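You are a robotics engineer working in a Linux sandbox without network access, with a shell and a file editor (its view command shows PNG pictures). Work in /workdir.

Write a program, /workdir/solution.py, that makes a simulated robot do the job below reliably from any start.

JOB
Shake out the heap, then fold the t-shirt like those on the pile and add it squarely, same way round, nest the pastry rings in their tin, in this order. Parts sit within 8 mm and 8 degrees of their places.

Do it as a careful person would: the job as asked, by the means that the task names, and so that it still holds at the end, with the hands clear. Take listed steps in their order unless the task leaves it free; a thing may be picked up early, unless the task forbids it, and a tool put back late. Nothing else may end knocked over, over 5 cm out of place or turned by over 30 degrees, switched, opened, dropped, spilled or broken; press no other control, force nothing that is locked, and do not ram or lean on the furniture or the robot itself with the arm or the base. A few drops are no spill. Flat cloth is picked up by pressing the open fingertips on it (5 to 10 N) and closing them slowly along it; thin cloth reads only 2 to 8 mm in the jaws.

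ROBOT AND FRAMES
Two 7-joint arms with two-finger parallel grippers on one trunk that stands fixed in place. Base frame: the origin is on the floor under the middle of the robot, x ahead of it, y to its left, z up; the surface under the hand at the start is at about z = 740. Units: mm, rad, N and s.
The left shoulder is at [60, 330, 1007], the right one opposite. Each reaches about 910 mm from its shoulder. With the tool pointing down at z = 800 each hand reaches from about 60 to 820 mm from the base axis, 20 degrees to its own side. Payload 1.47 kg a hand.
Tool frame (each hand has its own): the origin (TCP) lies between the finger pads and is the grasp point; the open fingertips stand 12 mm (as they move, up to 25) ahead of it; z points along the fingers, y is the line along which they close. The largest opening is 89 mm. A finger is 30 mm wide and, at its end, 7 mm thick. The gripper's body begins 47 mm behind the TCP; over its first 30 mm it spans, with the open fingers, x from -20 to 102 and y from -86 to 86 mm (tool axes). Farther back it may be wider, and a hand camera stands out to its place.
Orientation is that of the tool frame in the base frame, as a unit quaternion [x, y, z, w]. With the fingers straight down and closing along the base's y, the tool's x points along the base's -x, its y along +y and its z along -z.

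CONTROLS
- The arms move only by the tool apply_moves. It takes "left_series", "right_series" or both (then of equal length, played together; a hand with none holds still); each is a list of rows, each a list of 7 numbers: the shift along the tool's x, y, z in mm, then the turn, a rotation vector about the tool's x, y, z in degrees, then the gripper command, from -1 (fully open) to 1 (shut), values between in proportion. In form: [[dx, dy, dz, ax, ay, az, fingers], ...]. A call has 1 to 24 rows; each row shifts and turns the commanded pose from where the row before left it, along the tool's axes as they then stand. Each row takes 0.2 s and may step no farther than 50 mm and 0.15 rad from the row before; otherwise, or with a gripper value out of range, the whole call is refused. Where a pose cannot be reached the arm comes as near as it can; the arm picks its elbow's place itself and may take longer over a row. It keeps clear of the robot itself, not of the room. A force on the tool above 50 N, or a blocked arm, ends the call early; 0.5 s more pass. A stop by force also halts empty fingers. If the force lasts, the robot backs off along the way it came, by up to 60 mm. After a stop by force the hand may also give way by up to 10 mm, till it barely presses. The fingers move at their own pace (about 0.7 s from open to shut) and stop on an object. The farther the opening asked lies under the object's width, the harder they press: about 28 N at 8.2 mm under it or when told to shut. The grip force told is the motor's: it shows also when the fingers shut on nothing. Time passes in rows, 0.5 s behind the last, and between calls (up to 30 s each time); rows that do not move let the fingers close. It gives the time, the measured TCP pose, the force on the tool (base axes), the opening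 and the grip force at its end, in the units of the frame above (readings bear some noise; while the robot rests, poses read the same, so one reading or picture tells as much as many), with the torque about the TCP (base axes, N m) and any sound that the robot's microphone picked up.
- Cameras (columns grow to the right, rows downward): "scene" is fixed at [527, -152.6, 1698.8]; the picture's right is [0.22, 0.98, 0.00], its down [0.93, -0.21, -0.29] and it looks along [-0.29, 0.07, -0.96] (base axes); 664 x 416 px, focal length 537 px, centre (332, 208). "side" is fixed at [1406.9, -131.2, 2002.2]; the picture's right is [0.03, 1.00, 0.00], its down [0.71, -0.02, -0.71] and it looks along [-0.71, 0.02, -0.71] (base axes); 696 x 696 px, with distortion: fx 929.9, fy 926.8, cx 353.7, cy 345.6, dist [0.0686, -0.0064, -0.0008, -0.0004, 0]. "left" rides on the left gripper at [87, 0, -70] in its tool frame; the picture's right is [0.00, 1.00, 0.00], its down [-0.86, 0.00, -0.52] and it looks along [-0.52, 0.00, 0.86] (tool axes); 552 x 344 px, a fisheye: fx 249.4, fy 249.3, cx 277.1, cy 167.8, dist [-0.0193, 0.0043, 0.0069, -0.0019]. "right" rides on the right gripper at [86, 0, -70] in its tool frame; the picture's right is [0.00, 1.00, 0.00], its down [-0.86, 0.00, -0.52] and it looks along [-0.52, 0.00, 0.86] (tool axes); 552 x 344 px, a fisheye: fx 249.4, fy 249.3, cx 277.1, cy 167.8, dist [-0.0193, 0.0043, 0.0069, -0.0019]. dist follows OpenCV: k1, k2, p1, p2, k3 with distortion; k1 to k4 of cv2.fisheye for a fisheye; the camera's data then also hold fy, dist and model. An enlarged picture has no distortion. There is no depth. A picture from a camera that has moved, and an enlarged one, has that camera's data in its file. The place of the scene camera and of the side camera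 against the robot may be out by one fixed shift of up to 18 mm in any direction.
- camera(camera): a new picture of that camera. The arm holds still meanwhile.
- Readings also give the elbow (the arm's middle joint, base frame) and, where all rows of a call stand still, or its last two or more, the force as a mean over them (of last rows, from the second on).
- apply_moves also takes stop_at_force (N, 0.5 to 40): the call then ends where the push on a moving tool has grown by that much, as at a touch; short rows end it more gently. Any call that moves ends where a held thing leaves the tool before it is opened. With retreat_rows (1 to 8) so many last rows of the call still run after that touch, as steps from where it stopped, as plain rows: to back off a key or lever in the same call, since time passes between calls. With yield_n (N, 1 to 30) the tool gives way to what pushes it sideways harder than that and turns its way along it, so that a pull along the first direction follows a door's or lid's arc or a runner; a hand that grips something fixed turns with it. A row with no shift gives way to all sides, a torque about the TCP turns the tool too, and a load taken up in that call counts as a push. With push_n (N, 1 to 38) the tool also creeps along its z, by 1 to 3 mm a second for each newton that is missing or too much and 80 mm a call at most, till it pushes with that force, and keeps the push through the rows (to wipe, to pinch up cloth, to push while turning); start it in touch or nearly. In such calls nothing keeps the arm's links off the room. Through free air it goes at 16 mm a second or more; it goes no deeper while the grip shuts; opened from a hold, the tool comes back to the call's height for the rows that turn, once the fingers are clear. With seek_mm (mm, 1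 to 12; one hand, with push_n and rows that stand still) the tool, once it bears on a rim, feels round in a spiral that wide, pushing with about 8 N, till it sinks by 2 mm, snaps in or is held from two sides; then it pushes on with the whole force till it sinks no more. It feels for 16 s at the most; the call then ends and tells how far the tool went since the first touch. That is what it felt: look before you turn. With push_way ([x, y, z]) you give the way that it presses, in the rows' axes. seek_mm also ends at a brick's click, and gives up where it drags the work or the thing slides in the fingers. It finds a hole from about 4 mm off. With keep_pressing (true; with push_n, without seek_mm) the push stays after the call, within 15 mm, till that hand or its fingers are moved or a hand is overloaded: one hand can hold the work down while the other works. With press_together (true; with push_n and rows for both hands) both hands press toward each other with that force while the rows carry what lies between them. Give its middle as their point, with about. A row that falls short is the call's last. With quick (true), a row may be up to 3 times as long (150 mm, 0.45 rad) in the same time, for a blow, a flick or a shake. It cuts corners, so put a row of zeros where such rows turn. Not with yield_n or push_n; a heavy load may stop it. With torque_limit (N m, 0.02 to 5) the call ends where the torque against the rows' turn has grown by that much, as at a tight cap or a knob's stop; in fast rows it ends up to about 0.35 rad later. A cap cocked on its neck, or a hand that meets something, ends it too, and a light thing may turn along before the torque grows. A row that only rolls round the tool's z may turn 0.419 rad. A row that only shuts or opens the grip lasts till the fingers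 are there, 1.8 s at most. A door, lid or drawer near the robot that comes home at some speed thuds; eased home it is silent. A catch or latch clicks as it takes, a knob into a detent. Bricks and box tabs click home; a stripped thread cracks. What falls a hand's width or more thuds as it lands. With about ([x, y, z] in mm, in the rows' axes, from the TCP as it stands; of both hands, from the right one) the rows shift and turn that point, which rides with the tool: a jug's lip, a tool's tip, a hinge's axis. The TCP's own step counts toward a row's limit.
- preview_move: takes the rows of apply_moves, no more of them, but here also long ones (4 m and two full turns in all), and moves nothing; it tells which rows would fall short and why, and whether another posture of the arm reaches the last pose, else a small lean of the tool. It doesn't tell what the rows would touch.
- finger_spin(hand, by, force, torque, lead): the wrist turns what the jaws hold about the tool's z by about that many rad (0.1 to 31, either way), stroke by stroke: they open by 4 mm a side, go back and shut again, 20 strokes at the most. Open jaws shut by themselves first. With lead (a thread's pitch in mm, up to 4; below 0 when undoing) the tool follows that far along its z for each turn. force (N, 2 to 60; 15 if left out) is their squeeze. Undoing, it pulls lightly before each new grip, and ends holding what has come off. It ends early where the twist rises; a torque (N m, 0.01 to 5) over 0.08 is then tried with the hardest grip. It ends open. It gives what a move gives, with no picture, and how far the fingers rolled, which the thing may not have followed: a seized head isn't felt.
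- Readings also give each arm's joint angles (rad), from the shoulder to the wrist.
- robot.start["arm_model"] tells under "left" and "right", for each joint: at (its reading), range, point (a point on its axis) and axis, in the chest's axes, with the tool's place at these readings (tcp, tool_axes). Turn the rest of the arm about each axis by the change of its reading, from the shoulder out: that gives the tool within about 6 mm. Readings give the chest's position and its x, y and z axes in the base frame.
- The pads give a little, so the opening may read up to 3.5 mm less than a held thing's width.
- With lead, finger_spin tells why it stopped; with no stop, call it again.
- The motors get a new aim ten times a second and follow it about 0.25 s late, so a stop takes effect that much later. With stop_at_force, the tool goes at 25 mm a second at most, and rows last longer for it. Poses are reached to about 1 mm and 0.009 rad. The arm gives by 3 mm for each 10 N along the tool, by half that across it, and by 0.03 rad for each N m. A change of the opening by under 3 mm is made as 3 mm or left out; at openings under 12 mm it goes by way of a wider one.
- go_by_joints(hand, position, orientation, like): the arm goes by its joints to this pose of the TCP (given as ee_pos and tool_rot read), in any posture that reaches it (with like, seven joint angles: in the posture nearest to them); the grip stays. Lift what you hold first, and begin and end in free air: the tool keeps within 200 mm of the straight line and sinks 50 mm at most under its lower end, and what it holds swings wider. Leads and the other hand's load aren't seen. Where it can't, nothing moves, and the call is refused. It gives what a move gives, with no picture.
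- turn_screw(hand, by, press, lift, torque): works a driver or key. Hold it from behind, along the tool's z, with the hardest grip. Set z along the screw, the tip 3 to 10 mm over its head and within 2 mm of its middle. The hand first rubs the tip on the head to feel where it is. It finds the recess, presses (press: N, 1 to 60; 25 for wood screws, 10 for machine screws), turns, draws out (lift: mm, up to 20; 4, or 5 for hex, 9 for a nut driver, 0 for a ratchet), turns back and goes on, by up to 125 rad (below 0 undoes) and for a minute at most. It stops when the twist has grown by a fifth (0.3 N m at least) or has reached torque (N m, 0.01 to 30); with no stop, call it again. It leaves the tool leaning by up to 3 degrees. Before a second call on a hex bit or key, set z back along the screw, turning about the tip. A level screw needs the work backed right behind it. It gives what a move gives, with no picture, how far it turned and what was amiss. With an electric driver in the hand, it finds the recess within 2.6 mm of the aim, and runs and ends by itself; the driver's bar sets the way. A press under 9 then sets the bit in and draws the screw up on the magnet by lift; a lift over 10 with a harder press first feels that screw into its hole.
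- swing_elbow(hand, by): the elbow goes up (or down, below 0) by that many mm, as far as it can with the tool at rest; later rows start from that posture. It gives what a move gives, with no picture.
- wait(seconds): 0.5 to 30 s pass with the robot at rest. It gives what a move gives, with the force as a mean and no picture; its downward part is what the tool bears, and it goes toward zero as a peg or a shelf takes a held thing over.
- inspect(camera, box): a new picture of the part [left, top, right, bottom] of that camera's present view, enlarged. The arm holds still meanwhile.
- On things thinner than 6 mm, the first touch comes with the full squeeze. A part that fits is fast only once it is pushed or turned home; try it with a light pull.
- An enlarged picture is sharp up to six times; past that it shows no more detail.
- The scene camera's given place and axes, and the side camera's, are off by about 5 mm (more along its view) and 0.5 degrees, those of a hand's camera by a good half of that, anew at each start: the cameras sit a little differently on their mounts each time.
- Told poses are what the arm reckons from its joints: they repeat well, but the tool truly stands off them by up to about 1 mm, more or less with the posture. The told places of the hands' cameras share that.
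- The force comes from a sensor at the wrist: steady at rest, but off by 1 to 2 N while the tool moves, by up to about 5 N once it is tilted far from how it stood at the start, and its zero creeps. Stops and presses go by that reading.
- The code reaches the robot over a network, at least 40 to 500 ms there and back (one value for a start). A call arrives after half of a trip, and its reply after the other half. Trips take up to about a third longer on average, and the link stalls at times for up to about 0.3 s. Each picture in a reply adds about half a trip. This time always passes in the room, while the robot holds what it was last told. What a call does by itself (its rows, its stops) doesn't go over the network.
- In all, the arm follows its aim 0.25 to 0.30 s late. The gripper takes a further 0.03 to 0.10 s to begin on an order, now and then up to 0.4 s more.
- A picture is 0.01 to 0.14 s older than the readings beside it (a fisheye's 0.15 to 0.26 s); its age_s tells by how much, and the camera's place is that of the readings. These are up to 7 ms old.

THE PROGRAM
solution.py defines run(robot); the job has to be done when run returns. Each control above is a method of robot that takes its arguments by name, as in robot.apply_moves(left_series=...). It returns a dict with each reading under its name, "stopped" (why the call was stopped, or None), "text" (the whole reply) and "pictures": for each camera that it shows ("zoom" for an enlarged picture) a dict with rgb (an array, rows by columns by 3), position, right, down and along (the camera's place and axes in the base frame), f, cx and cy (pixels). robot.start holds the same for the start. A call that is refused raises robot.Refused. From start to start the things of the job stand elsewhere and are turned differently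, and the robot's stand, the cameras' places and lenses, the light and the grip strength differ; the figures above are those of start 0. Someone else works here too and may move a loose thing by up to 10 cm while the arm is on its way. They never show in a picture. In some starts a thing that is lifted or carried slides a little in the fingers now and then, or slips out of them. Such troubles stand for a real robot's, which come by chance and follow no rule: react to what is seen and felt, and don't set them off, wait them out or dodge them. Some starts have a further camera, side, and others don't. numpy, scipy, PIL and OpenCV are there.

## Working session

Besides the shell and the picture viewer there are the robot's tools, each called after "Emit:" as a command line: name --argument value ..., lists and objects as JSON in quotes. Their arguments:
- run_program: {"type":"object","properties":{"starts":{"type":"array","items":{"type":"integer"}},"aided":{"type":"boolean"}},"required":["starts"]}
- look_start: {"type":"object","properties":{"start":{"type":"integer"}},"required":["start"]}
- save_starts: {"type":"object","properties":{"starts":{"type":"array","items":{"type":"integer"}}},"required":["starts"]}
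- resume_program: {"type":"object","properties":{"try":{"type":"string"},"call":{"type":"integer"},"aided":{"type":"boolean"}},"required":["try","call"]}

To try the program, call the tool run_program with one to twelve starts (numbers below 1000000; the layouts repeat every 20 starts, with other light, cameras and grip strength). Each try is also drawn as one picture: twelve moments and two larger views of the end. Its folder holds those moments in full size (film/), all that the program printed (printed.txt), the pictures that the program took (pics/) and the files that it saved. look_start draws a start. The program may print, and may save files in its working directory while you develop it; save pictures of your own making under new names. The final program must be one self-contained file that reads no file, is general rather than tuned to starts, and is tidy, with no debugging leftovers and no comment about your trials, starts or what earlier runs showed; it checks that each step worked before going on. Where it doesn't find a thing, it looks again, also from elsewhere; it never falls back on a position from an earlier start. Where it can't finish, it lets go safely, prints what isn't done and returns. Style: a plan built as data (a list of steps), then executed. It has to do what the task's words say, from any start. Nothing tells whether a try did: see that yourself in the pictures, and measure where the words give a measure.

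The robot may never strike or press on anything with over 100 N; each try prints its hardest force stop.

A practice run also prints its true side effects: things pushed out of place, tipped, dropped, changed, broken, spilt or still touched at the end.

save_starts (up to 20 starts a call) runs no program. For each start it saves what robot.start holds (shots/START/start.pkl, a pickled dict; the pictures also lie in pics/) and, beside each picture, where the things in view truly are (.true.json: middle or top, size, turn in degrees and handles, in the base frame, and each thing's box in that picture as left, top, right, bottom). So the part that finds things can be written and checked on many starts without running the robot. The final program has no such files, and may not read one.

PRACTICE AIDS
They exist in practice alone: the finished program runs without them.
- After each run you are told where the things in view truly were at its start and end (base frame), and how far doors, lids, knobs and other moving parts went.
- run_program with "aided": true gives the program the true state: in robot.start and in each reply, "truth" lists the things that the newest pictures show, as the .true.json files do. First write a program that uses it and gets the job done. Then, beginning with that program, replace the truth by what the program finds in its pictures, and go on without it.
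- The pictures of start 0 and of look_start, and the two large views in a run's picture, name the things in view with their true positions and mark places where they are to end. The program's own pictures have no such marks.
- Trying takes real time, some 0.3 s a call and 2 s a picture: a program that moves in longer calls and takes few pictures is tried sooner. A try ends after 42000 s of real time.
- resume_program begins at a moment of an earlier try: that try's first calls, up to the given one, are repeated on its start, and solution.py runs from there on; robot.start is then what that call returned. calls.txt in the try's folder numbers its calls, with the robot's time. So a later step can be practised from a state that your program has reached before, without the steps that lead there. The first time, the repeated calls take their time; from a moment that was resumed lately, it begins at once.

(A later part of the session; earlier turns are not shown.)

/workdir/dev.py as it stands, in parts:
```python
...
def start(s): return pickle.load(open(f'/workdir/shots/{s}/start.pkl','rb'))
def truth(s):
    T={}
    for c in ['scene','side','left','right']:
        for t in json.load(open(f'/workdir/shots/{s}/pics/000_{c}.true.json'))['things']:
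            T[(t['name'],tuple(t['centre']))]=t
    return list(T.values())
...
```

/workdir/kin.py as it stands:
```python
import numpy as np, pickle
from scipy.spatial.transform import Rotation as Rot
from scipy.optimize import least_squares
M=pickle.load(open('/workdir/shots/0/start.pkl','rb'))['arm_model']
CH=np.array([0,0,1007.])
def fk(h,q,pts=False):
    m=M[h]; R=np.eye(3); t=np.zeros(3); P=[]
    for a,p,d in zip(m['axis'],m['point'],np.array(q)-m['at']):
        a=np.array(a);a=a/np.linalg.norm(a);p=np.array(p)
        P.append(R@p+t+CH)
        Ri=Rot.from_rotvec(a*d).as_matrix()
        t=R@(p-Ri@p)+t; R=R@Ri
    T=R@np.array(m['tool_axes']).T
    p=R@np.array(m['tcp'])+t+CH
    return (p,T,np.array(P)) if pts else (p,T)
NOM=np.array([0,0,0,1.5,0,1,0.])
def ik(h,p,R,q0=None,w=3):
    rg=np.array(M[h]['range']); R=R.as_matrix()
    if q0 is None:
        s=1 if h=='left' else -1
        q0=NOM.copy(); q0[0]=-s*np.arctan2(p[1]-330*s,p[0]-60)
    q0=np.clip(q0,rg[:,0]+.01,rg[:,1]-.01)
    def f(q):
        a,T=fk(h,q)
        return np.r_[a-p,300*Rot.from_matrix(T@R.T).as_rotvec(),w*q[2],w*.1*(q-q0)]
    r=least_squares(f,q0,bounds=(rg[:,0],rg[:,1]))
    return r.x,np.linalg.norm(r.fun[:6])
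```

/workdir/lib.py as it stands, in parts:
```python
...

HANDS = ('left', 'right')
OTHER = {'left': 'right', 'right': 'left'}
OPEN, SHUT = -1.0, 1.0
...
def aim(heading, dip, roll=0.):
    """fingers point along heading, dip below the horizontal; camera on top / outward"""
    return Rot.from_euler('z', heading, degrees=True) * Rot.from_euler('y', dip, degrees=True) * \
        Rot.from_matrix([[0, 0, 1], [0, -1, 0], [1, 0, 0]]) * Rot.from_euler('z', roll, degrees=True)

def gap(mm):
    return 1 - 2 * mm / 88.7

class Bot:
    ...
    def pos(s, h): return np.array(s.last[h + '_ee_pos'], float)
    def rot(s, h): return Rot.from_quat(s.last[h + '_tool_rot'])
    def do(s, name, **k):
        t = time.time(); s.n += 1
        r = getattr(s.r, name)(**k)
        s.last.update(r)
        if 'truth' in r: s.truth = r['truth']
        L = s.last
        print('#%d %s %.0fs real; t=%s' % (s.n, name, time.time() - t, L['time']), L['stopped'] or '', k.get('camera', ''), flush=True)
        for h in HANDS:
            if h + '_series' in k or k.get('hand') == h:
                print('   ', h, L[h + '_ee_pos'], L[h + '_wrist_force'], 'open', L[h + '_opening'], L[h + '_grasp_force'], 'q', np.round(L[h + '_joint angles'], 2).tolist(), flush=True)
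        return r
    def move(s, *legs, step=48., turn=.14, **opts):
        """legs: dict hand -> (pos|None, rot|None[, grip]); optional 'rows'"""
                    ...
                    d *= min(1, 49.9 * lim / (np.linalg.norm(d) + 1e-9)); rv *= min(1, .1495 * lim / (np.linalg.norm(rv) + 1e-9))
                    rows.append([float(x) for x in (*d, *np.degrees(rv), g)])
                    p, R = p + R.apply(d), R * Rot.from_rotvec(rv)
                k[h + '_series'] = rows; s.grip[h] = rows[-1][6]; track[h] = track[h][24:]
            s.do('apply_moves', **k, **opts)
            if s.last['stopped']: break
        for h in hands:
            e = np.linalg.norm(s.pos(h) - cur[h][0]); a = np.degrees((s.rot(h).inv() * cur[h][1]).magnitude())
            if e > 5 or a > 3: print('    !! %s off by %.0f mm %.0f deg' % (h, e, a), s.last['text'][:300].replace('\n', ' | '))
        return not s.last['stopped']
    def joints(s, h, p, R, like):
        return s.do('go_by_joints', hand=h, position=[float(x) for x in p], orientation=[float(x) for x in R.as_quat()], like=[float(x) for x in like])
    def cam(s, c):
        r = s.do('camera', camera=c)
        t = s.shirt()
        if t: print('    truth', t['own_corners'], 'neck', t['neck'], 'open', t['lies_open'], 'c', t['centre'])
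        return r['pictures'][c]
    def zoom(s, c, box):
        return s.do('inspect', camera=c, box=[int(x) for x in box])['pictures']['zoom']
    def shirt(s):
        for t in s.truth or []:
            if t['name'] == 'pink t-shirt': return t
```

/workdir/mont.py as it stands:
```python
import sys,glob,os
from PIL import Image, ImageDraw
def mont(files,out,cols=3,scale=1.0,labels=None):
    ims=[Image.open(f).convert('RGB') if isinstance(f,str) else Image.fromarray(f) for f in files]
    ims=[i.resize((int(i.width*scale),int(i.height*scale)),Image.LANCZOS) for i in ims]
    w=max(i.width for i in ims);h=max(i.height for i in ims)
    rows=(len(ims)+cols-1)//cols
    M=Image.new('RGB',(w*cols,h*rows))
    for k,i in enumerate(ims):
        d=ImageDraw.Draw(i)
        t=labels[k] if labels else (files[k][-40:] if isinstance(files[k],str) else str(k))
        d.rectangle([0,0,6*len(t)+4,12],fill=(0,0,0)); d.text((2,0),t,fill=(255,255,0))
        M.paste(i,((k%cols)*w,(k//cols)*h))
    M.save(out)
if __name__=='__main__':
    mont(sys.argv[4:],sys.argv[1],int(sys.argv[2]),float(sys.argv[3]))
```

View /workdir/viz/a.png

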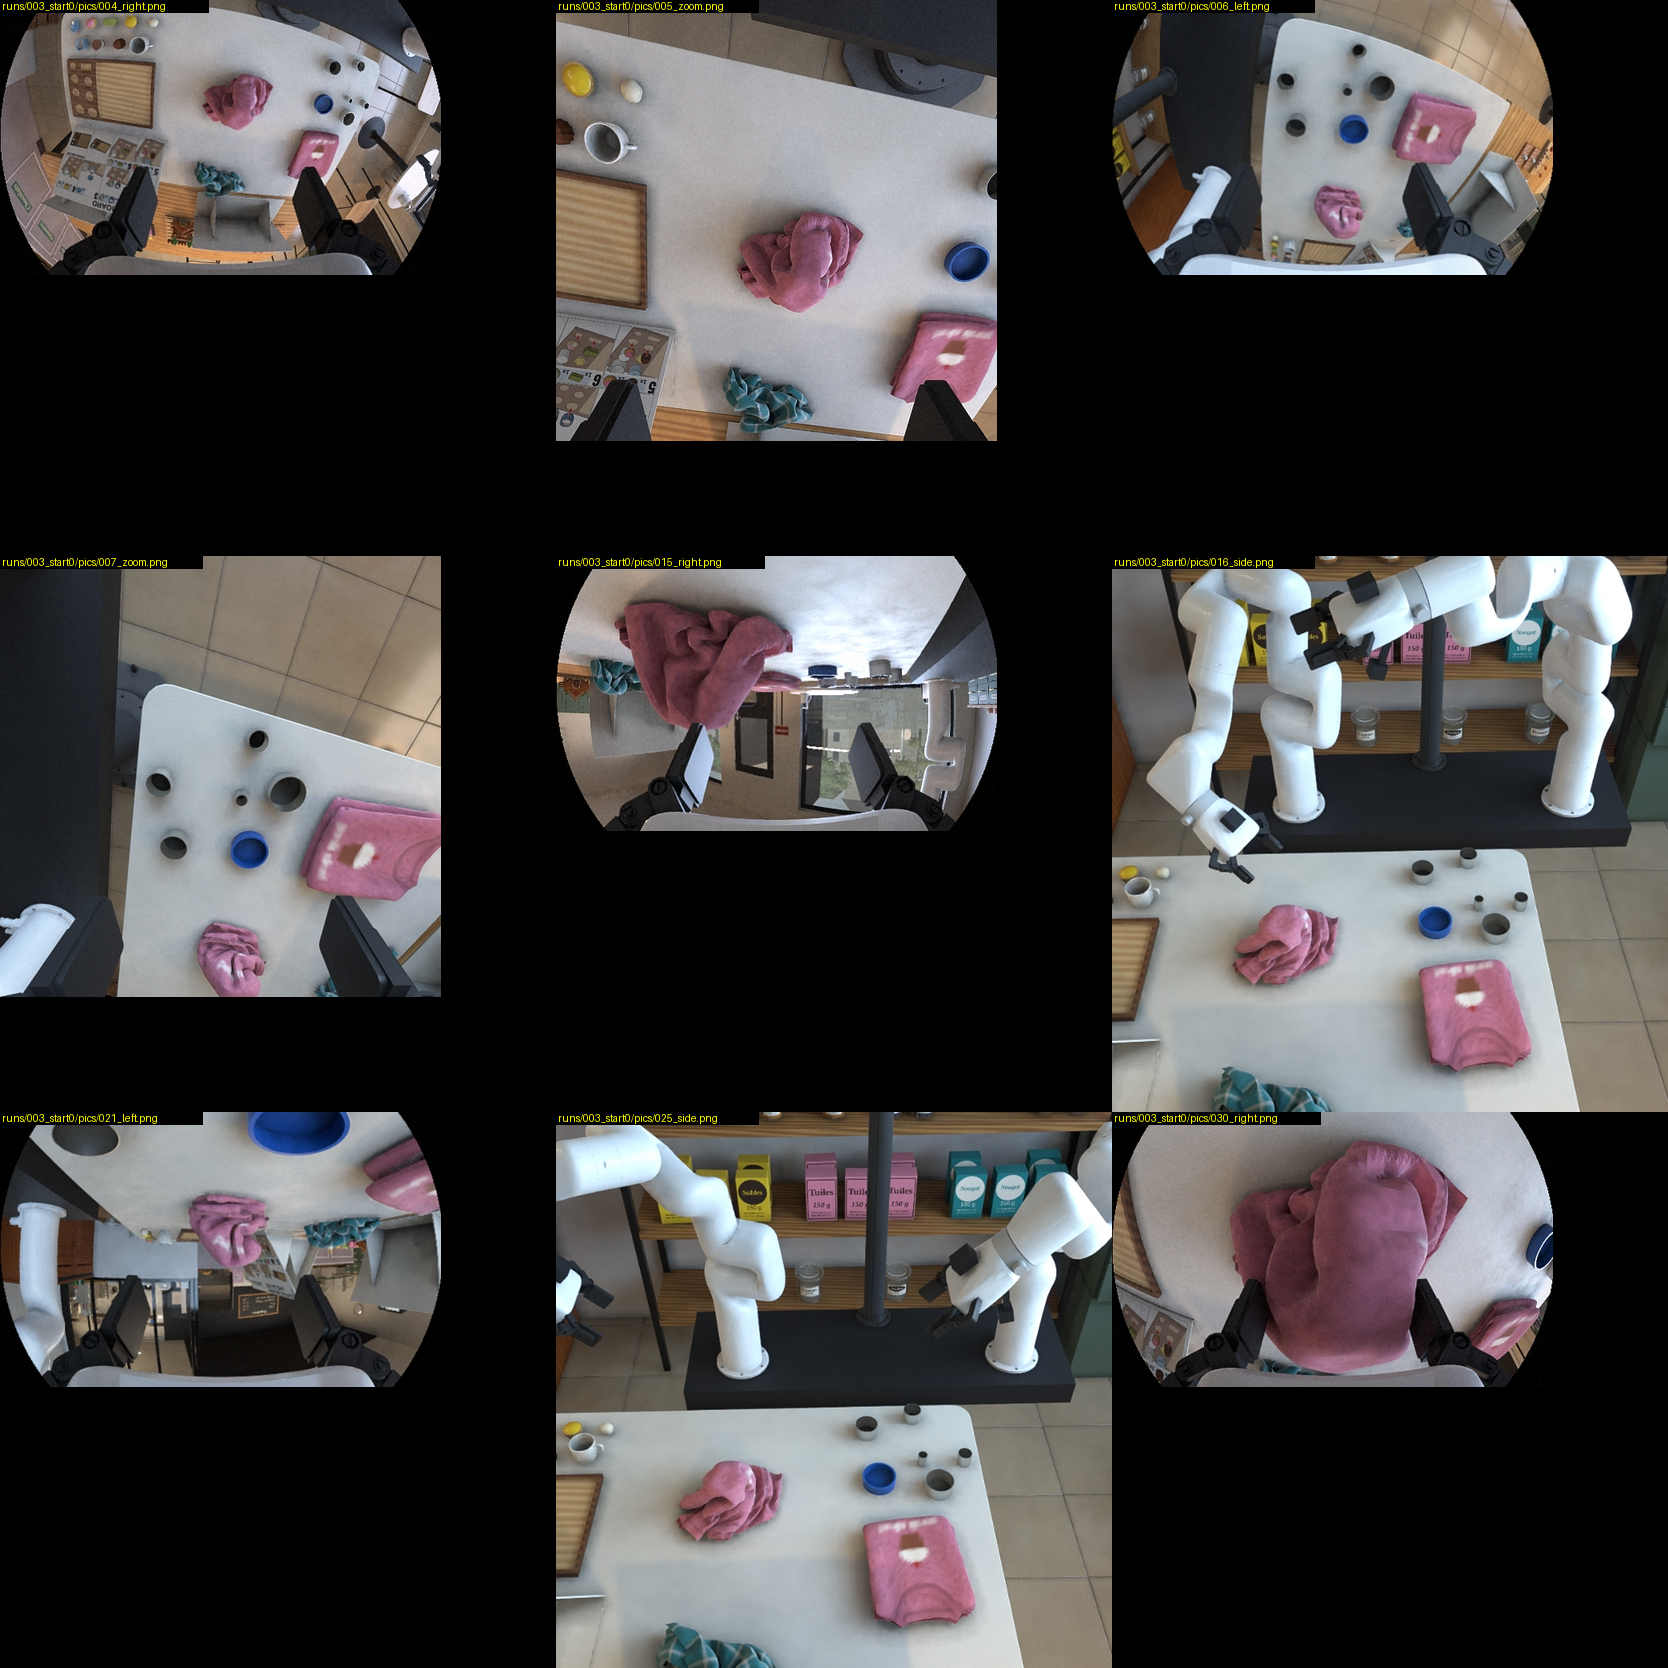

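```bash
cd /workdir; python3 - <<'E'
import re
s=open('lib.py').read()
s=s.replace("HANDS = ('left', 'right')","""_L = None
def log(*a, **k):
    global _L
    if _L is None: _L = open('log.txt', 'w')
    print(*a, file=_L, flush=True)
HANDS = ('left', 'right')""")
s=s.replace("        print('#","        log('#").replace("                print('   ', h","                log('   ', h").replace(": print('    !!",": log('    !!").replace("if t: print(","if t: log(")
s=s.replace("        return r['pictures'][c]\n","        return r['pictures'][c]\n")
s+='''
def unit(deg): return np.array([np.cos(np.radians(deg)), np.sin(np.radians(deg)), 0.])
UP = np.array([0, 0, 1.])
def RZ(d): return Rot.from_euler('z', d, degrees=True)
def RY(d): return Rot.from_euler('y', d, degrees=True)
def RX(d): return Rot.from_euler('x', d, degrees=True)
FAST = dict(step=120., turn=.36, quick=True)
'''
open('lib.py','w').write(s)
E
cat > solution.py <<'E'
import sys, os, time, traceback; sys.path.insert(0, '/workdir')
from lib import *
HD = {'left': -70., 'right': 60.}
def corners(b): return np.array(b.shirt()['own_corners'])
def shut(b, h):
    return [{h: (b_p[h] + [0, 0, .3], None, SHUT)}, {h: (), 'rows': 4}]
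def catch(b, h, target, width=70):
    R = aim(HD[h], 35, 180); u = unit(HD[h])
    b.move({h: (target - 90 * u, R, gap(width))}, {h: (target - u, R)}, {h: (target, R, SHUT)}, {h: (), 'rows': 4})
def shake(b, hands, way):
    p = {h: b.pos(h) for h in hands}
    legs = []
    for k in (1, -1, 1, -1, 0):
        legs.append({h: (p[h] + k * np.array(way),) for h in hands})
    b.move(*legs, {hands[0]: (), 'rows': 2}, step=145, turn=.4, quick=True)
def view(b, h, P, z, back=170):
    return {h: (np.array([P[0], P[1], z]) - back * unit(HD[h]), aim(HD[h], 35, 180), OPEN)}
def handover(b, new, L, top, Rtop):
    old = OTHER[new]
    mid = np.array([430, -220, 1370.]); d = min(.33 * L, 150)
    zz = (b.pos(new)[2] + b.pos(old)[2]) / 2
    b.move({new: (np.array([430, -220, zz]) - d * unit(HD[new]),), old: (np.array([430, -220, zz + 60]) - d * unit(HD[old]), aim(HD[old], 35, 180))},
           {new: (mid - .5 * d * unit(HD[new]),), old: (mid - [0, 0, .3 * d] - 1.5 * d * unit(HD[old]),)}, step=80, turn=.3, quick=True)
    b.move({old: (b.pos(old) + [0, 0, -.3], None, OPEN)}, {old: (), 'rows': 2}, {old: (b.pos(old) - 80 * unit(HD[old]), aim(HD[old], 45, 180))}, {new: (top, Rtop), old: (np.array([top[0], top[1], 1200]) - 240 * unit(HD[old]),)}, step=80, turn=.3, quick=True)
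def lowest(b):
    c = corners(b); k = int(np.argmin(c[:, 2])); return k, c[k]
def run(robot):
    try: go(robot)
    except Exception: log(traceback.format_exc()); print('error')
def go(robot):
    S = int(os.getcwd().split('start')[-1])
    V = {0: (0, 0, 10, 'p'), 2: (0, 0, 10, 'p'), 1: (20, 0, 60, 'p'), 3: (0, 20, 90, 'p'), 4: (-20, -10, 45, 'p'), 5: (0, 0, 90, 'd'), 12: (0, 0, 30, 'd')}[S]
    b = Bot(robot)
    c = np.array(b.shirt()['centre'])
    b.joints('right', (c[0], c[1], 1000), aim(V[2] + 10, 90, 180), [-.2, -.1, 0, 2.1, 0, 1.1, 2.7])
    b.joints('left', (380, 30, 1050), aim(-70, 35, 180), [.9, -.4, 0, 2.4, 1.2, .5, 1.6])
    g = np.array([c[0] + V[0], c[1] + V[1], 832.])
    b.move({'right': (g + [0, 0, 1],)}, {'right': (g, None, SHUT)}, {'right': (), 'rows': 5})
    P = np.array([440, -230, 1250.])
    b.move({'right': (g + [0, 0, 150],)}, {'right': (P, aim(60, 60, 180))}, step=80, turn=.3, quick=True)
    b.cam('left')
    shake(b, ['right'], (0, 0, 55))
    b.cam('left'); b.cam('side')
    k, t = lowest(b); L = np.linalg.norm(t - b.pos('right')); log('catch 1', k, t, L)
    catch(b, 'left', t + 22 * UP)
    b.cam('left')
    top = np.array([440, -230, 1420.])
    handover(b, 'left', L, top, aim(-70, 15, 180))
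    b.cam('right')
    shake(b, ['left'], (0, 0, 50))
    b.move(view(b, 'right', top, 900, 190), **FAST)
    b.cam('right'); b.cam('side')
    k, t = lowest(b); L = np.linalg.norm(t - b.pos('left')); log('catch 2', k, t, L)
    t[2] = max(t[2], 815)
    catch(b, 'right', t + 22 * UP)
    b.cam('right')
    if V[3] == 'd':
        handover(b, 'right', L, top, aim(60, 15, 180))
        shake(b, ['right'], (0, 0, 50))
        b.move(view(b, 'left', top, 900, 190), **FAST)
        b.cam('left'); b.cam('side')
        k, t = lowest(b); L = np.linalg.norm(t - b.pos('right')); log('catch 3', k, t, L)
        t[2] = max(t[2], 830)
        catch(b, 'left', t + 22 * UP)
        d = (L - 40) / 2
        b.move({'left': ((450, -300 + d, 1250), aim(-80, 50, 180)), 'right': ((450, -300 - d, 1250), aim(70, 60, 180))}, step=80, turn=.3, quick=True)
        shake(b, HANDS, (50, 0, 0))
        b.cam('side'); b.cam('scene'); b.cam('left'); b.cam('right')
        b.move({'left': ((650, -100, 1130), aim(-60, 45, 180)), 'right': ((620, -540, 1130), aim(30, 65, 180))},
               {'left': ((480, -100, 880), aim(-70, 70, 180)), 'right': ((450, -540, 880), aim(50, 85, 180))},
               {'left': ((300, -150, 790), aim(-80, 88, 180)), 'right': ((270, -540, 790), aim(80, 90, 180))})
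        b.cam('side')
    else:
        Q = np.array([400, -280, 1335.])
        handover(b, 'right', L, Q, aim(60, 90, 180))
        shake(b, ['right'], (40, 0, 0))
        b.move({'left': (np.array([Q[0], Q[1], 1040]) - 260 * unit(-70), aim(-70, 31, 180))}, **FAST)
        hd = 60
        for i in range(6):
            if i:
                hd += 58; b.move({'right': (Q, aim(hd, 90, 180))}, {'right': (), 'rows': 2}, **FAST)
            b.cam('left')
            if i == 0: b.cam('side')
        c = corners(b); k = int(np.argmin(np.linalg.norm(c - Q, axis=1))); m = k ^ 1
        v = c[m] - np.array(b.shirt()['centre']); phi = np.degrees(np.arctan2(v[1], v[0]))
        new = 20 + (hd + 110 - phi - 20) % 360
        new = min(new, 358)
        log('held', k, 'partner', c[m], 'phi', phi, 'heading', new)
        legs = [{'right': (Q, aim(x, 90, 180))} for x in np.linspace(hd, new, int(abs(new - hd) / 90) + 2)[1:]]
        b.move(*legs, {'right': (), 'rows': 4}, **FAST)
        b.cam('left'); b.cam('side')
        t = corners(b)[m]; W = np.linalg.norm(t - corners(b)[k]); log('catch 3', m, t, W)
        t[2] = max(t[2], 825)
        catch(b, 'left', t + 14 * UP + 6 * unit(-70), 45)
        b.cam('left')
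        d = (W - 35) / 2; Rr = b.rot('right')
        yc = -380
        b.move({'left': ((380, -280 + d, 1200), aim(-75, 45, 180)), 'right': ((380, -280 - d, 1290), RY(-10) * Rr)},
               {'left': ((430, yc + d, 1270), aim(-70, 35, 180)), 'right': ((430, yc - d, 1270), RY(-20) * Rr)}, step=80, turn=.3, quick=True)
        shake(b, HANDS, (50, 0, 0))
        b.cam('side'); b.cam('scene'); b.cam('left')
        b.move({'left': ((670, yc + d, 1220), aim(-55, 15, 180)), 'right': ((670, yc - d, 1220), RY(-45) * Rr)},
               {'left': ((600, yc + d, 1040), aim(-55, 35, 180)), 'right': ((600, yc - d, 1040), RY(-25) * Rr)},
               {'left': ((430, yc + d, 860), aim(-65, 70, 180)), 'right': ((430, yc - d, 860), RY(-10) * Rr)},
               {'left': ((250, yc + d, 768), aim(-80, 88, 180)), 'right': ((250, yc - d, 768), Rr)})
        b.cam('side')
    b.move({h: (b.pos(h) + [0, 0, .3], None, gap(35)) for h in HANDS}, {'left': (), 'rows': 2}, {h: (b.pos(h) + [-10, 0, 90], None, gap(35)) for h in HANDS})
    b.move({'left': ((350, 100, 1050), None, OPEN), 'right': ((357, -400, 1150), None, OPEN)}, **FAST)
    b.joints('right', (357, -400, 1270), aim(10, 90, 180), [-.2, -.6, 0, 1.7, 0, 1.4, 2.7])
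    b.cam('right'); b.zoom('right', [160, 0, 400, 240]); b.cam('side')
E
cat > fake.py <<'E'
"""offline stand-in for the robot: checks row limits and reach only"""
import numpy as np, sys, os, importlib.util
from scipy.spatial.transform import Rotation as Rot
from dev import start, truth
from kin import ik, fk
class Fake:
    class Refused(Exception): pass
    def __init__(s,S):
        s.start=start(S); s.start['truth']=truth(S); s.d=dict(s.start); s.t=0
        s.q={h:np.array(s.d[h+'_joint angles']) for h in ('left','right')}
    def apply_moves(s,left_series=None,right_series=None,quick=False,**k):
        m=3 if quick else 1; n=0
        for h,rows in (('left',left_series),('right',right_series)):
            if not rows: continue
            assert 1<=len(rows)<=24; n=len(rows)
            p=np.array(s.d[h+'_ee_pos']);R=Rot.from_quat(s.d[h+'_tool_rot']); worst=0
            for r in rows:
                assert np.linalg.norm(r[:3])<=50*m and np.radians(np.linalg.norm(r[3:6]))<=.15*m and abs(r[6])<=1
                p=p+R.apply(r[:3]);R=R*Rot.from_rotvec(np.radians(r[3:6]))
                q0=s.q[h].copy(); q0[3]=max(q0[3],1.)
                s.q[h],e=ik(h,p,R,q0,w=1)
                if e>worst: worst=e; at=(p.round(),s.q[h].round(2))
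            if worst>2: print('  reach',h,round(worst),at)
            s.d[h+'_ee_pos']=p.round(1).tolist();s.d[h+'_tool_rot']=R.as_quat().tolist();s.d[h+'_joint angles']=s.q[h].tolist()
        s.t+=n*.2+.8; s.d['time']=round(s.t,1); return dict(s.d)
    def go_by_joints(s,hand,position,orientation,like):
        s.q[hand],e=ik(hand,np.array(position),Rot.from_quat(orientation),np.array(like))
        if e>2: print('  reach joints',hand,e)
        s.d[hand+'_ee_pos']=position;s.d[hand+'_tool_rot']=orientation;s.d[hand+'_joint angles']=s.q[hand].tolist(); return dict(s.d)
    def camera(s,camera):
        s.t+=.5; r=dict(s.d); r['truth']=s.hook(s) if hasattr(s,'hook') else s.start['truth']; return r
    def inspect(s,camera,box): s.t+=.5; return {'stopped':None,'text':'','pictures':{'zoom':s.start['pictures'][camera]}}
E
mkdir -p /tmp/t/x_start0 /tmp/t/x_start5; for S in 0 5; do cd /tmp/t/x_start$S; python3 - <<E
import sys; sys.path.insert(0,'/workdir')
from fake import *
import solution
def hook(s):
    h=max(('left','right'),key=lambda h:s.d[h+'_ee_pos'][2]); p=np.array(s.d[h+'_ee_pos']); L=560 if p[2]>1300 else 250
    return [dict(name='pink t-shirt',centre=(p-[0,0,L/2]).tolist(),neck=[0,0,0],lies_open=0,own_corners=[p.tolist(),(p+[40,-40,-.55*L]).tolist(),(p+[0,40,-.7*L]).tolist(),(p+[10,10,-L]).tolist()])]
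f=Fake($S); f.hook=hook; solution.run(f); print(f.t)
E
grep -A8 Traceback log.txt; done
```

```text
  reach right 3 (array([ 440., -280., 1335.]), array([ 0.13,  0.31,  0.  ,  0.4 , -0.  ,  2.43,  2.23]))
70.09999999999998
51.99999999999999
```

```bash
cd /workdir; sed -i 's/Q = np.array(\[400, -280, 1335.\])/Q = np.array([385, -280, 1335.])/' solution.py
```

```text
(no output)
```

Emit:
run_program --starts '[0,1,2,3,4,5,12]' --aided true

```text
start 0: the program ran to its end; ended at 100 s after 53 calls; force stops 0; side effects: none; picture: runs/004_start0/film.png
truly, at the start (base frame, mm): pink t-shirt middle [494.0, -325.0, 775.0], its own corners (two of the hem, then the upper outer ends) [[428.0, -321.0, 741.0], [486.0, -320.0, 741.0], [529.0, -419.0, 741.0], [439.0, -247.0, 746.0]], the middle of its top edge [580.0, -325.0, 750.0], 19% lying open; ring tin middle [440.0, -21.0, 751.0], turned -74.0 degrees; largest pastry ring middle [464.0, 102.0, 756.0], turned -84.0 degrees; large pastry ring middle [304.0, -40.0, 756.0], turned -67.0 degrees; medium pastry ring middle [263.0, 65.0, 756.0], turned -96.0 degrees; small pastry ring middle [393.0, 164.0, 756.0], turned -84.0 degrees; smallest pastry ring middle [395.0, 75.0, 756.0], turned -80.0 degrees; folded pink t-shirt middle [666.0, 32.0, 771.0], turned -85.0 degrees; folded pink t-shirt middle [666.0, 39.0, 750.0], turned -87.0 degrees; espresso cup middle [353.0, -638.0, 764.0], turned 90.0 degrees; white truffle middle [283.0, -615.0, 753.0], turned -90.0 degrees
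truly, at the end (base frame, mm): pink t-shirt middle [339.0, -337.0, 753.0], its own corners (two of the hem, then the upper outer ends) [[260.0, -251.0, 756.0], [246.0, -501.0, 752.0], [383.0, -290.0, 741.0], [502.0, -355.0, 749.0]], the middle of its top edge [344.0, -197.0, 746.0], 34% lying open; ring tin middle [440.0, -21.0, 751.0], turned -74.0 degrees; largest pastry ring middle [464.0, 102.0, 756.0], turned -84.0 degrees; large pastry ring middle [304.0, -40.0, 756.0], turned -67.0 degrees; medium pastry ring middle [263.0, 65.0, 756.0], turned -96.0 degrees; small pastry ring middle [393.0, 164.0, 756.0], turned -84.0 degrees; smallest pastry ring middle [395.0, 75.0, 756.0], turned -80.0 degrees; folded pink t-shirt middle [666.0, 32.0, 771.0], turned -85.0 degrees; folded pink t-shirt middle [666.0, 39.0, 750.0], turned -87.0 degrees

start 1: the program ran to its end; ended at 86 s after 53 calls; force stops 0; side effects: none; picture: runs/004_start1/film.png
truly, at the start (base frame, mm): pink t-shirt middle [494.0, -325.0, 775.0], its own corners (two of the hem, then the upper outer ends) [[428.0, -321.0, 741.0], [486.0, -320.0, 741.0], [528.0, -420.0, 741.0], [439.0, -247.0, 746.0]], the middle of its top edge [580.0, -326.0, 750.0], 19% lying open; ring tin middle [489.0, 75.0, 751.0], turned -102.0 degrees; largest pastry ring middle [373.0, 73.0, 756.0], turned -108.0 degrees; large pastry ring middle [325.0, -51.0, 756.0], turned -74.0 degrees; medium pastry ring middle [263.0, 26.0, 756.0], turned -89.0 degrees; small pastry ring middle [404.0, 158.0, 756.0], turned -69.0 degrees; smallest pastry ring middle [326.0, 161.0, 756.0], turned -56.0 degrees; folded pink t-shirt middle [686.0, -41.0, 771.0], turned -92.0 degrees; folded pink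 t-shirt middle [684.0, -40.0, 750.0], turned -95.0 degrees
truly, at the end (base frame, mm): pink t-shirt middle [472.0, -508.0, 758.0], its own corners (two of the hem, then the upper outer ends) [[505.0, -440.0, 789.0], [242.0, -504.0, 750.0], [571.0, -493.0, 779.0], [434.0, -582.0, 743.0]], the middle of its top edge [547.0, -521.0, 741.0], 28% lying open; ring tin middle [489.0, 75.0, 751.0], turned -102.0 degrees; largest pastry ring middle [373.0, 73.0, 756.0], turned -108.0 degrees; large pastry ring middle [325.0, -51.0, 756.0], turned -74.0 degrees; medium pastry ring middle [263.0, 26.0, 756.0], turned -89.0 degrees; small pastry ring middle [404.0, 158.0, 756.0], turned -69.0 degrees; smallest pastry ring middle [326.0, 161.0, 756.0], turned -56.0 degrees

start 2: the program ran to its end; ended at 80 s after 53 calls; force stops 0; side effects: none; picture: runs/004_start2/film.png
truly, at the start (base frame, mm): pink t-shirt middle [486.0, -335.0, 775.0], its own corners (two of the hem, then the upper outer ends) [[552.0, -339.0, 741.0], [494.0, -340.0, 741.0], [451.0, -241.0, 741.0], [541.0, -414.0, 746.0]], the middle of its top edge [400.0, -335.0, 750.0], 19% lying open; ring tin middle [403.0, -33.0, 751.0], turned -63.0 degrees; largest pastry ring middle [412.0, 79.0, 756.0], turned -96.0 degrees; large pastry ring middle [302.0, -19.0, 756.0], turned -77.0 degrees; medium pastry ring middle [333.0, 60.0, 756.0], turned -84.0 degrees; small pastry ring middle [428.0, 148.0, 756.0], turned -75.0 degrees; smallest pastry ring middle [284.0, 38.0, 756.0], turned -81.0 degrees; folded pink t-shirt middle [646.0, 10.0, 771.0], turned -101.0 degrees; folded pink t-shirt middle [644.0, 10.0, 750.0], turned -104.0 degrees; espresso cup middle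 [353.0, -638.0, 764.0], turned 90.0 degrees; white truffle middle [283.0, -615.0, 753.0], turned -90.0 degrees
truly, at the end (base frame, mm): pink t-shirt middle [494.0, -435.0, 760.0], its own corners (two of the hem, then the upper outer ends) [[454.0, -566.0, 747.0], [497.0, -487.0, 741.0], [343.0, -303.0, 748.0], [578.0, -510.0, 778.0]], the middle of its top edge [370.0, -422.0, 756.0], 30% lying open; ring tin middle [403.0, -33.0, 751.0], turned -63.0 degrees; largest pastry ring middle [412.0, 79.0, 756.0], turned -96.0 degrees; large pastry ring middle [302.0, -19.0, 756.0], turned -77.0 degrees; medium pastry ring middle [333.0, 60.0, 756.0], turned -84.0 degrees; small pastry ring middle [428.0, 148.0, 756.0], turned -75.0 degrees; smallest pastry ring middle [284.0, 38.0, 756.0], turned -81.0 degrees; folded pink t-shirt middle [646.0, 10.0, 771.0], turned -101.0 degrees; folded pink t-shirt middle [644.0, 10.0, 750.0], turned -104.0 degrees

start 3: the program ran to its end; ended at 80 s after 53 calls; force stops 0; side effects: none; picture: runs/004_start3/film.png
truly, at the start (base frame, mm): pink t-shirt middle [486.0, -335.0, 775.0], its own corners (two of the hem, then the upper outer ends) [[552.0, -339.0, 741.0], [494.0, -340.0, 741.0], [451.0, -241.0, 741.0], [541.0, -414.0, 746.0]], the middle of its top edge [400.0, -335.0, 750.0], 19% lying open; ring tin middle [384.0, -54.0, 751.0], turned -116.0 degrees; largest pastry ring middle [428.0, 75.0, 756.0], turned -79.0 degrees; large pastry ring middle [293.0, -50.0, 756.0], turned -78.0 degrees; medium pastry ring middle [262.0, 59.0, 756.0], turned -81.0 degrees; small pastry ring middle [352.0, 136.0, 756.0], turned -77.0 degrees; smallest pastry ring middle [360.0, 66.0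, 756.0], turned -111.0 degrees; folded pink t-shirt middle [634.0, -9.0, 771.0], turned -89.0 degrees; folded pink t-shirt middle [632.0, -6.0, 750.0], turned -91.0 degrees; espresso cup middle [353.0, -638.0, 764.0], turned 90.0 degrees; white truffle middle [283.0, -615.0, 753.0], turned -90.0 degrees; mini canele middle [355.0, -725.0, 756.0], turned -90.0 degrees; mini tartlet middle [283.0, -688.0, 751.0], turned -90.0 degrees; serving board middle [528.0, -778.0, 747.0], turned -90.0 degrees
truly, at the end (base frame, mm): pink t-shirt middle [444.0, -406.0, 747.0], its own corners (two of the hem, then the upper outer ends) [[252.0, -469.0, 750.0], [220.0, -282.0, 743.0], [536.0, -199.0, 743.0], [571.0, -504.0, 762.0]], the middle of its top edge [643.0, -399.0, 742.0], 79% lying open; ring tin middle [384.0, -54.0, 751.0], turned -116.0 degrees; largest pastry ring middle [428.0, 75.0, 756.0], turned -79.0 degrees; large pastry ring middle [293.0, -50.0, 756.0], turned -78.0 degrees; medium pastry ring middle [262.0, 59.0, 756.0], turned -81.0 degrees; small pastry ring middle [352.0, 136.0, 756.0], turned -77.0 degrees; smallest pastry ring middle [360.0, 66.0, 756.0], turned -111.0 degrees; folded pink t-shirt middle [634.0, -9.0, 771.0], turned -89.0 degrees; folded pink t-shirt middle [632.0, -6.0, 750.0], turned -91.0 degrees

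start 4: the program ran to its end; ended at 94 s after 53 calls; force stops 0; side effects: none; picture: runs/004_start4/film.png
truly, at the start (base frame, mm): pink t-shirt middle [486.0, -335.0, 775.0], its own corners (two of the hem, then the upper outer ends) [[552.0, -339.0, 741.0], [494.0, -340.0, 741.0], [451.0, -241.0, 741.0], [541.0, -413.0, 746.0]], the middle of its top edge [400.0, -335.0, 750.0], 19% lying open; ring tin middle [395.0, -61.0, 751.0], turned -59.0 degrees; largest pastry ring middle [502.0, 72.0, 756.0], turned -84.0 degrees; large pastry ring middle [403.0, 36.0, 756.0], turned -75.0 degrees; medium pastry ring middle [330.0, 40.0, 756.0], turned -106.0 degrees; small pastry ring middle [370.0, 110.0, 756.0], turned -77.0 degrees; smallest pastry ring middle [303.0, 135.0, 756.0], turned -65.0 degrees; folded pink t-shirt middle [680.0, -32.0, 771.0], turned -86.0 degrees; folded pink t-shirt middle [681.0, -27.0, 750.0], turned -88.0 degrees; espresso cup middle [353.0, -638.0, 764.0], turned 90.0 degrees; white truffle middle [283.0, -615.0, 753.0], turned -90.0 degrees; checked napkin middle [838.0, -331.0, 766.0], its own corners [[832.0, -343.0, 741.0], [761.0, -419.0, 746.0], [949.0, -332.0, 744.0], [888.0, -226.0, 740.0]], 19% lying open; mini canele middle [355.0, -725.0, 756.0], turned -90.0 degrees
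truly, at the end (base frame, mm): pink t-shirt middle [442.0, -416.0, 748.0], its own corners (two of the hem, then the upper outer ends) [[243.0, -490.0, 744.0], [250.0, -269.0, 747.0], [573.0, -291.0, 741.0], [509.0, -524.0, 746.0]], the middle of its top edge [629.0, -454.0, 742.0], 73% lying open; ring tin middle [395.0, -61.0, 751.0], turned -59.0 degrees; largest pastry ring middle [502.0, 72.0, 756.0], turned -84.0 degrees; large pastry ring middle [403.0, 36.0, 756.0], turned -75.0 degrees; medium pastry ring middle [330.0, 40.0, 756.0], turned -106.0 degrees; small pastry ring middle [370.0, 110.0, 756.0], turned -77.0 degrees; smallest pastry ring middle [303.0, 135.0, 756.0], turned -65.0 degrees

start 5: the program ran to its end; ended at 67 s after 40 calls; force stops 0; side effects: none; picture: runs/004_start5/film.png
truly, at the start (base frame, mm): pink t-shirt middle [494.0, -325.0, 775.0], its own corners (two of the hem, then the upper outer ends) [[428.0, -321.0, 741.0], [486.0, -320.0, 741.0], [529.0, -419.0, 741.0], [439.0, -247.0, 746.0]], the middle of its top edge [580.0, -325.0, 750.0], 19% lying open; ring tin middle [405.0, -54.0, 751.0], turned -101.0 degrees; largest pastry ring middle [394.0, 68.0, 756.0], turned -108.0 degrees; large pastry ring middle [323.0, -22.0, 756.0], turned -95.0 degrees; medium pastry ring middle [315.0, 64.0, 756.0], turned -54.0 degrees; small pastry ring middle [408.0, 138.0, 756.0], turned -104.0 degrees; smallest pastry ring middle [284.0, 160.0, 756.0], turned -97.0 degrees; espresso cup middle [353.0, -638.0, 764.0], turned 90.0 degrees; white truffle middle [283.0, -615.0, 753.0], turned -90.0 degrees; folded pink t-shirt middle [611.0, -72.0, 771.0], turned -78.0 degrees
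truly, at the end (base frame, mm): pink t-shirt middle [430.0, -333.0, 754.0], its own corners (two of the hem, then the upper outer ends) [[414.0, -396.0, 742.0], [287.0, -523.0, 742.0], [616.0, -462.0, 748.0], [307.0, -147.0, 743.0]], the middle of its top edge [544.0, -207.0, 746.0], 61% lying open; ring tin middle [405.0, -54.0, 751.0], turned -101.0 degrees; largest pastry ring middle [394.0, 68.0, 756.0], turned -108.0 degrees; large pastry ring middle [323.0, -22.0, 756.0], turned -95.0 degrees; medium pastry ring middle [315.0, 64.0, 756.0], turned -54.0 degrees; small pastry ring middle [408.0, 138.0, 756.0], turned -104.0 degrees; smallest pastry ring middle [284.0, 160.0, 756.0], turned -97.0 degrees; folded pink t-shirt middle [611.0, -72.0, 771.0], turned -78.0 degrees; folded pink t-shirt middle [610.0, -62.0, 750.0], turned -81.0 degrees

start 12: the program ran to its end; ended at 60 s after 40 calls; force stops 0; side effects: none; picture: runs/004_start12/film.png
truly, at the start (base frame, mm): pink t-shirt middle [486.0, -335.0, 775.0], its own corners (two of the hem, then the upper outer ends) [[552.0, -339.0, 741.0], [494.0, -340.0, 741.0], [451.0, -241.0, 741.0], [541.0, -414.0, 746.0]], the middle of its top edge [400.0, -335.0, 750.0], 19% lying open; ring tin middle [427.0, -44.0, 751.0], turned -120.0 degrees; largest pastry ring middle [483.0, 97.0, 756.0], turned -105.0 degrees; large pastry ring middle [302.0, -33.0, 756.0], turned -91.0 degrees; medium pastry ring middle [360.0, 61.0, 756.0], turned -91.0 degrees; small pastry ring middle [405.0, 166.0, 756.0], turned -90.0 degrees; smallest pastry ring middle [249.0, 1.0, 756.0], turned -86.0 degrees; folded pink t-shirt middle [690.0, 15.0, 771.0], turned -107.0 degrees; folded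 pink t-shirt middle [688.0, 19.0, 750.0], turned -109.0 degrees
truly, at the end (base frame, mm): pink t-shirt middle [500.0, -526.0, 757.0], its own corners (two of the hem, then the upper outer ends) [[247.0, -550.0, 753.0], [485.0, -569.0, 745.0], [563.0, -463.0, 741.0], [585.0, -573.0, 775.0]], the middle of its top edge [542.0, -538.0, 749.0], 32% lying open; ring tin middle [427.0, -44.0, 751.0], turned -120.0 degrees; largest pastry ring middle [483.0, 97.0, 756.0], turned -105.0 degrees; large pastry ring middle [302.0, -33.0, 756.0], turned -91.0 degrees; medium pastry ring middle [360.0, 61.0, 756.0], turned -91.0 degrees; small pastry ring middle [405.0, 166.0, 756.0], turned -90.0 degrees; smallest pastry ring middle [249.0, 1.0, 756.0], turned -86.0 degrees; folded pink t-shirt middle [690.0, 15.0, 771.0], turned -107.0 degrees
```

```bash
cd /workdir; for s in 0 1 2 3 4 5 12; do echo == $s; grep -E '^catch|^held|!!' runs/004_start$s/log.txt | cut -c1-130; done; python3 - <<'E'
import glob
from mont import mont
f=[sorted(glob.glob(f'runs/004_start{s}/pics/*zoom.png'))[-1] for s in (0,1,2,3,4,5,12)]
mont(f,'viz/a.png',4,0.85)
E
```

```text
== 0
catch 1 3 [ 398. -248.  996.] 258.8565046507428
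catch 2 1 [ 416. -273.  971.] 451.2433157399674
held 1 partner [ 366. -260. 1024.] phi 135.8069294551024 heading 324.19307054489764
catch 3 0 [ 384. -251. 1023.] 282.39157211220027
== 1
catch 1 3 [ 445. -218.  973.] 276.477413182343
catch 2 1 [ 408. -206.  980.] 441.62013088173427
held 1 partner [ 352. -338. 1046.] phi -137.12109639666144 heading 237.12109639666141
catch 3 0 [ 410. -234. 1042.] 270.35902056339825
== 2
catch 1 2 [ 428. -247. 1007.] 244.6196639683736
catch 2 0 [ 371. -275.  741.] 686.973922358047
held 1 partner [ 379. -290. 1114.] phi -60.52411099675425 heading 160.5241109967543
catch 3 0 [ 402. -267. 1116.] 23.769728648009426
    !! left off by 59 mm 3 deg time: 66.4 | left_ee_pos: [439.3, -410.4, 1217.2] | left_tool_rot: [0.51, 0.714, -0.267, 0.399] | l
    !! right off by 31 mm 2 deg time: 66.4 | left_ee_pos: [439.3, -410.4, 1217.2] | left_tool_rot: [0.51, 0.714, -0.267, 0.399] | 
    !! right off by 50 mm 0 deg time: 68.0 | left_ee_pos: [439.4, -407.0, 1213.6] | left_tool_rot: [0.513, 0.72, -0.264, 0.386] | 
    !! left off by 493 mm 57 deg time: 70.4 | left_ee_pos: [460.0, -403.4, 1213.8] | left_tool_rot: [0.499, 0.72, -0.266, 0.402] |
    !! right off by 575 mm 26 deg time: 70.4 | left_ee_pos: [460.0, -403.4, 1213.8] | left_tool_rot: [0.499, 0.72, -0.266, 0.402] 
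    !! left off by 89 mm 0 deg time: 73.4 | left_ee_pos: [459.7, -402.0, 1215.6] | left_tool_rot: [0.499, 0.72, -0.266, 0.401] | l
    !! right off by 47 mm 0 deg time: 73.4 | left_ee_pos: [459.7, -402.0, 1215.6] | left_tool_rot: [0.499, 0.72, -0.266, 0.401] | 
== 3
catch 1 2 [ 386. -220.  973.] 283.01072417843113
catch 2 0 [ 393. -231.  976.] 447.0431522795087
held 0 partner [ 337. -250. 1097.] phi 152.50086126895283 heading 307.4991387310472
catch 3 1 [ 393. -228. 1097.] 212.83091880645537
== 4
catch 1 2 [ 409. -208. 1003.] 250.56681743598844
catch 2 0 [ 403. -295.  964.] 462.3550475554473
held 0 partner [ 322. -301. 1072.] phi -172.79394299861673 heading 272.7939429986168
catch 3 1 [ 359. -221. 1071.] 247.59038753554225
== 5
catch 1 3 [ 420. -150. 1024.] 240.77641080471318
catch 2 1 [ 426. -261.  972.] 449.01111344820856
catch 3 3 [ 411. -138.  966.] 464.4917760305342
== 12
catch 1 2 [ 400. -282.  987.] 270.79854135500807
catch 2 0 [ 413. -279.  970.] 454.2992515952454
catch 3 2 [ 515. -170. 1013.] 418.2444859170292
```

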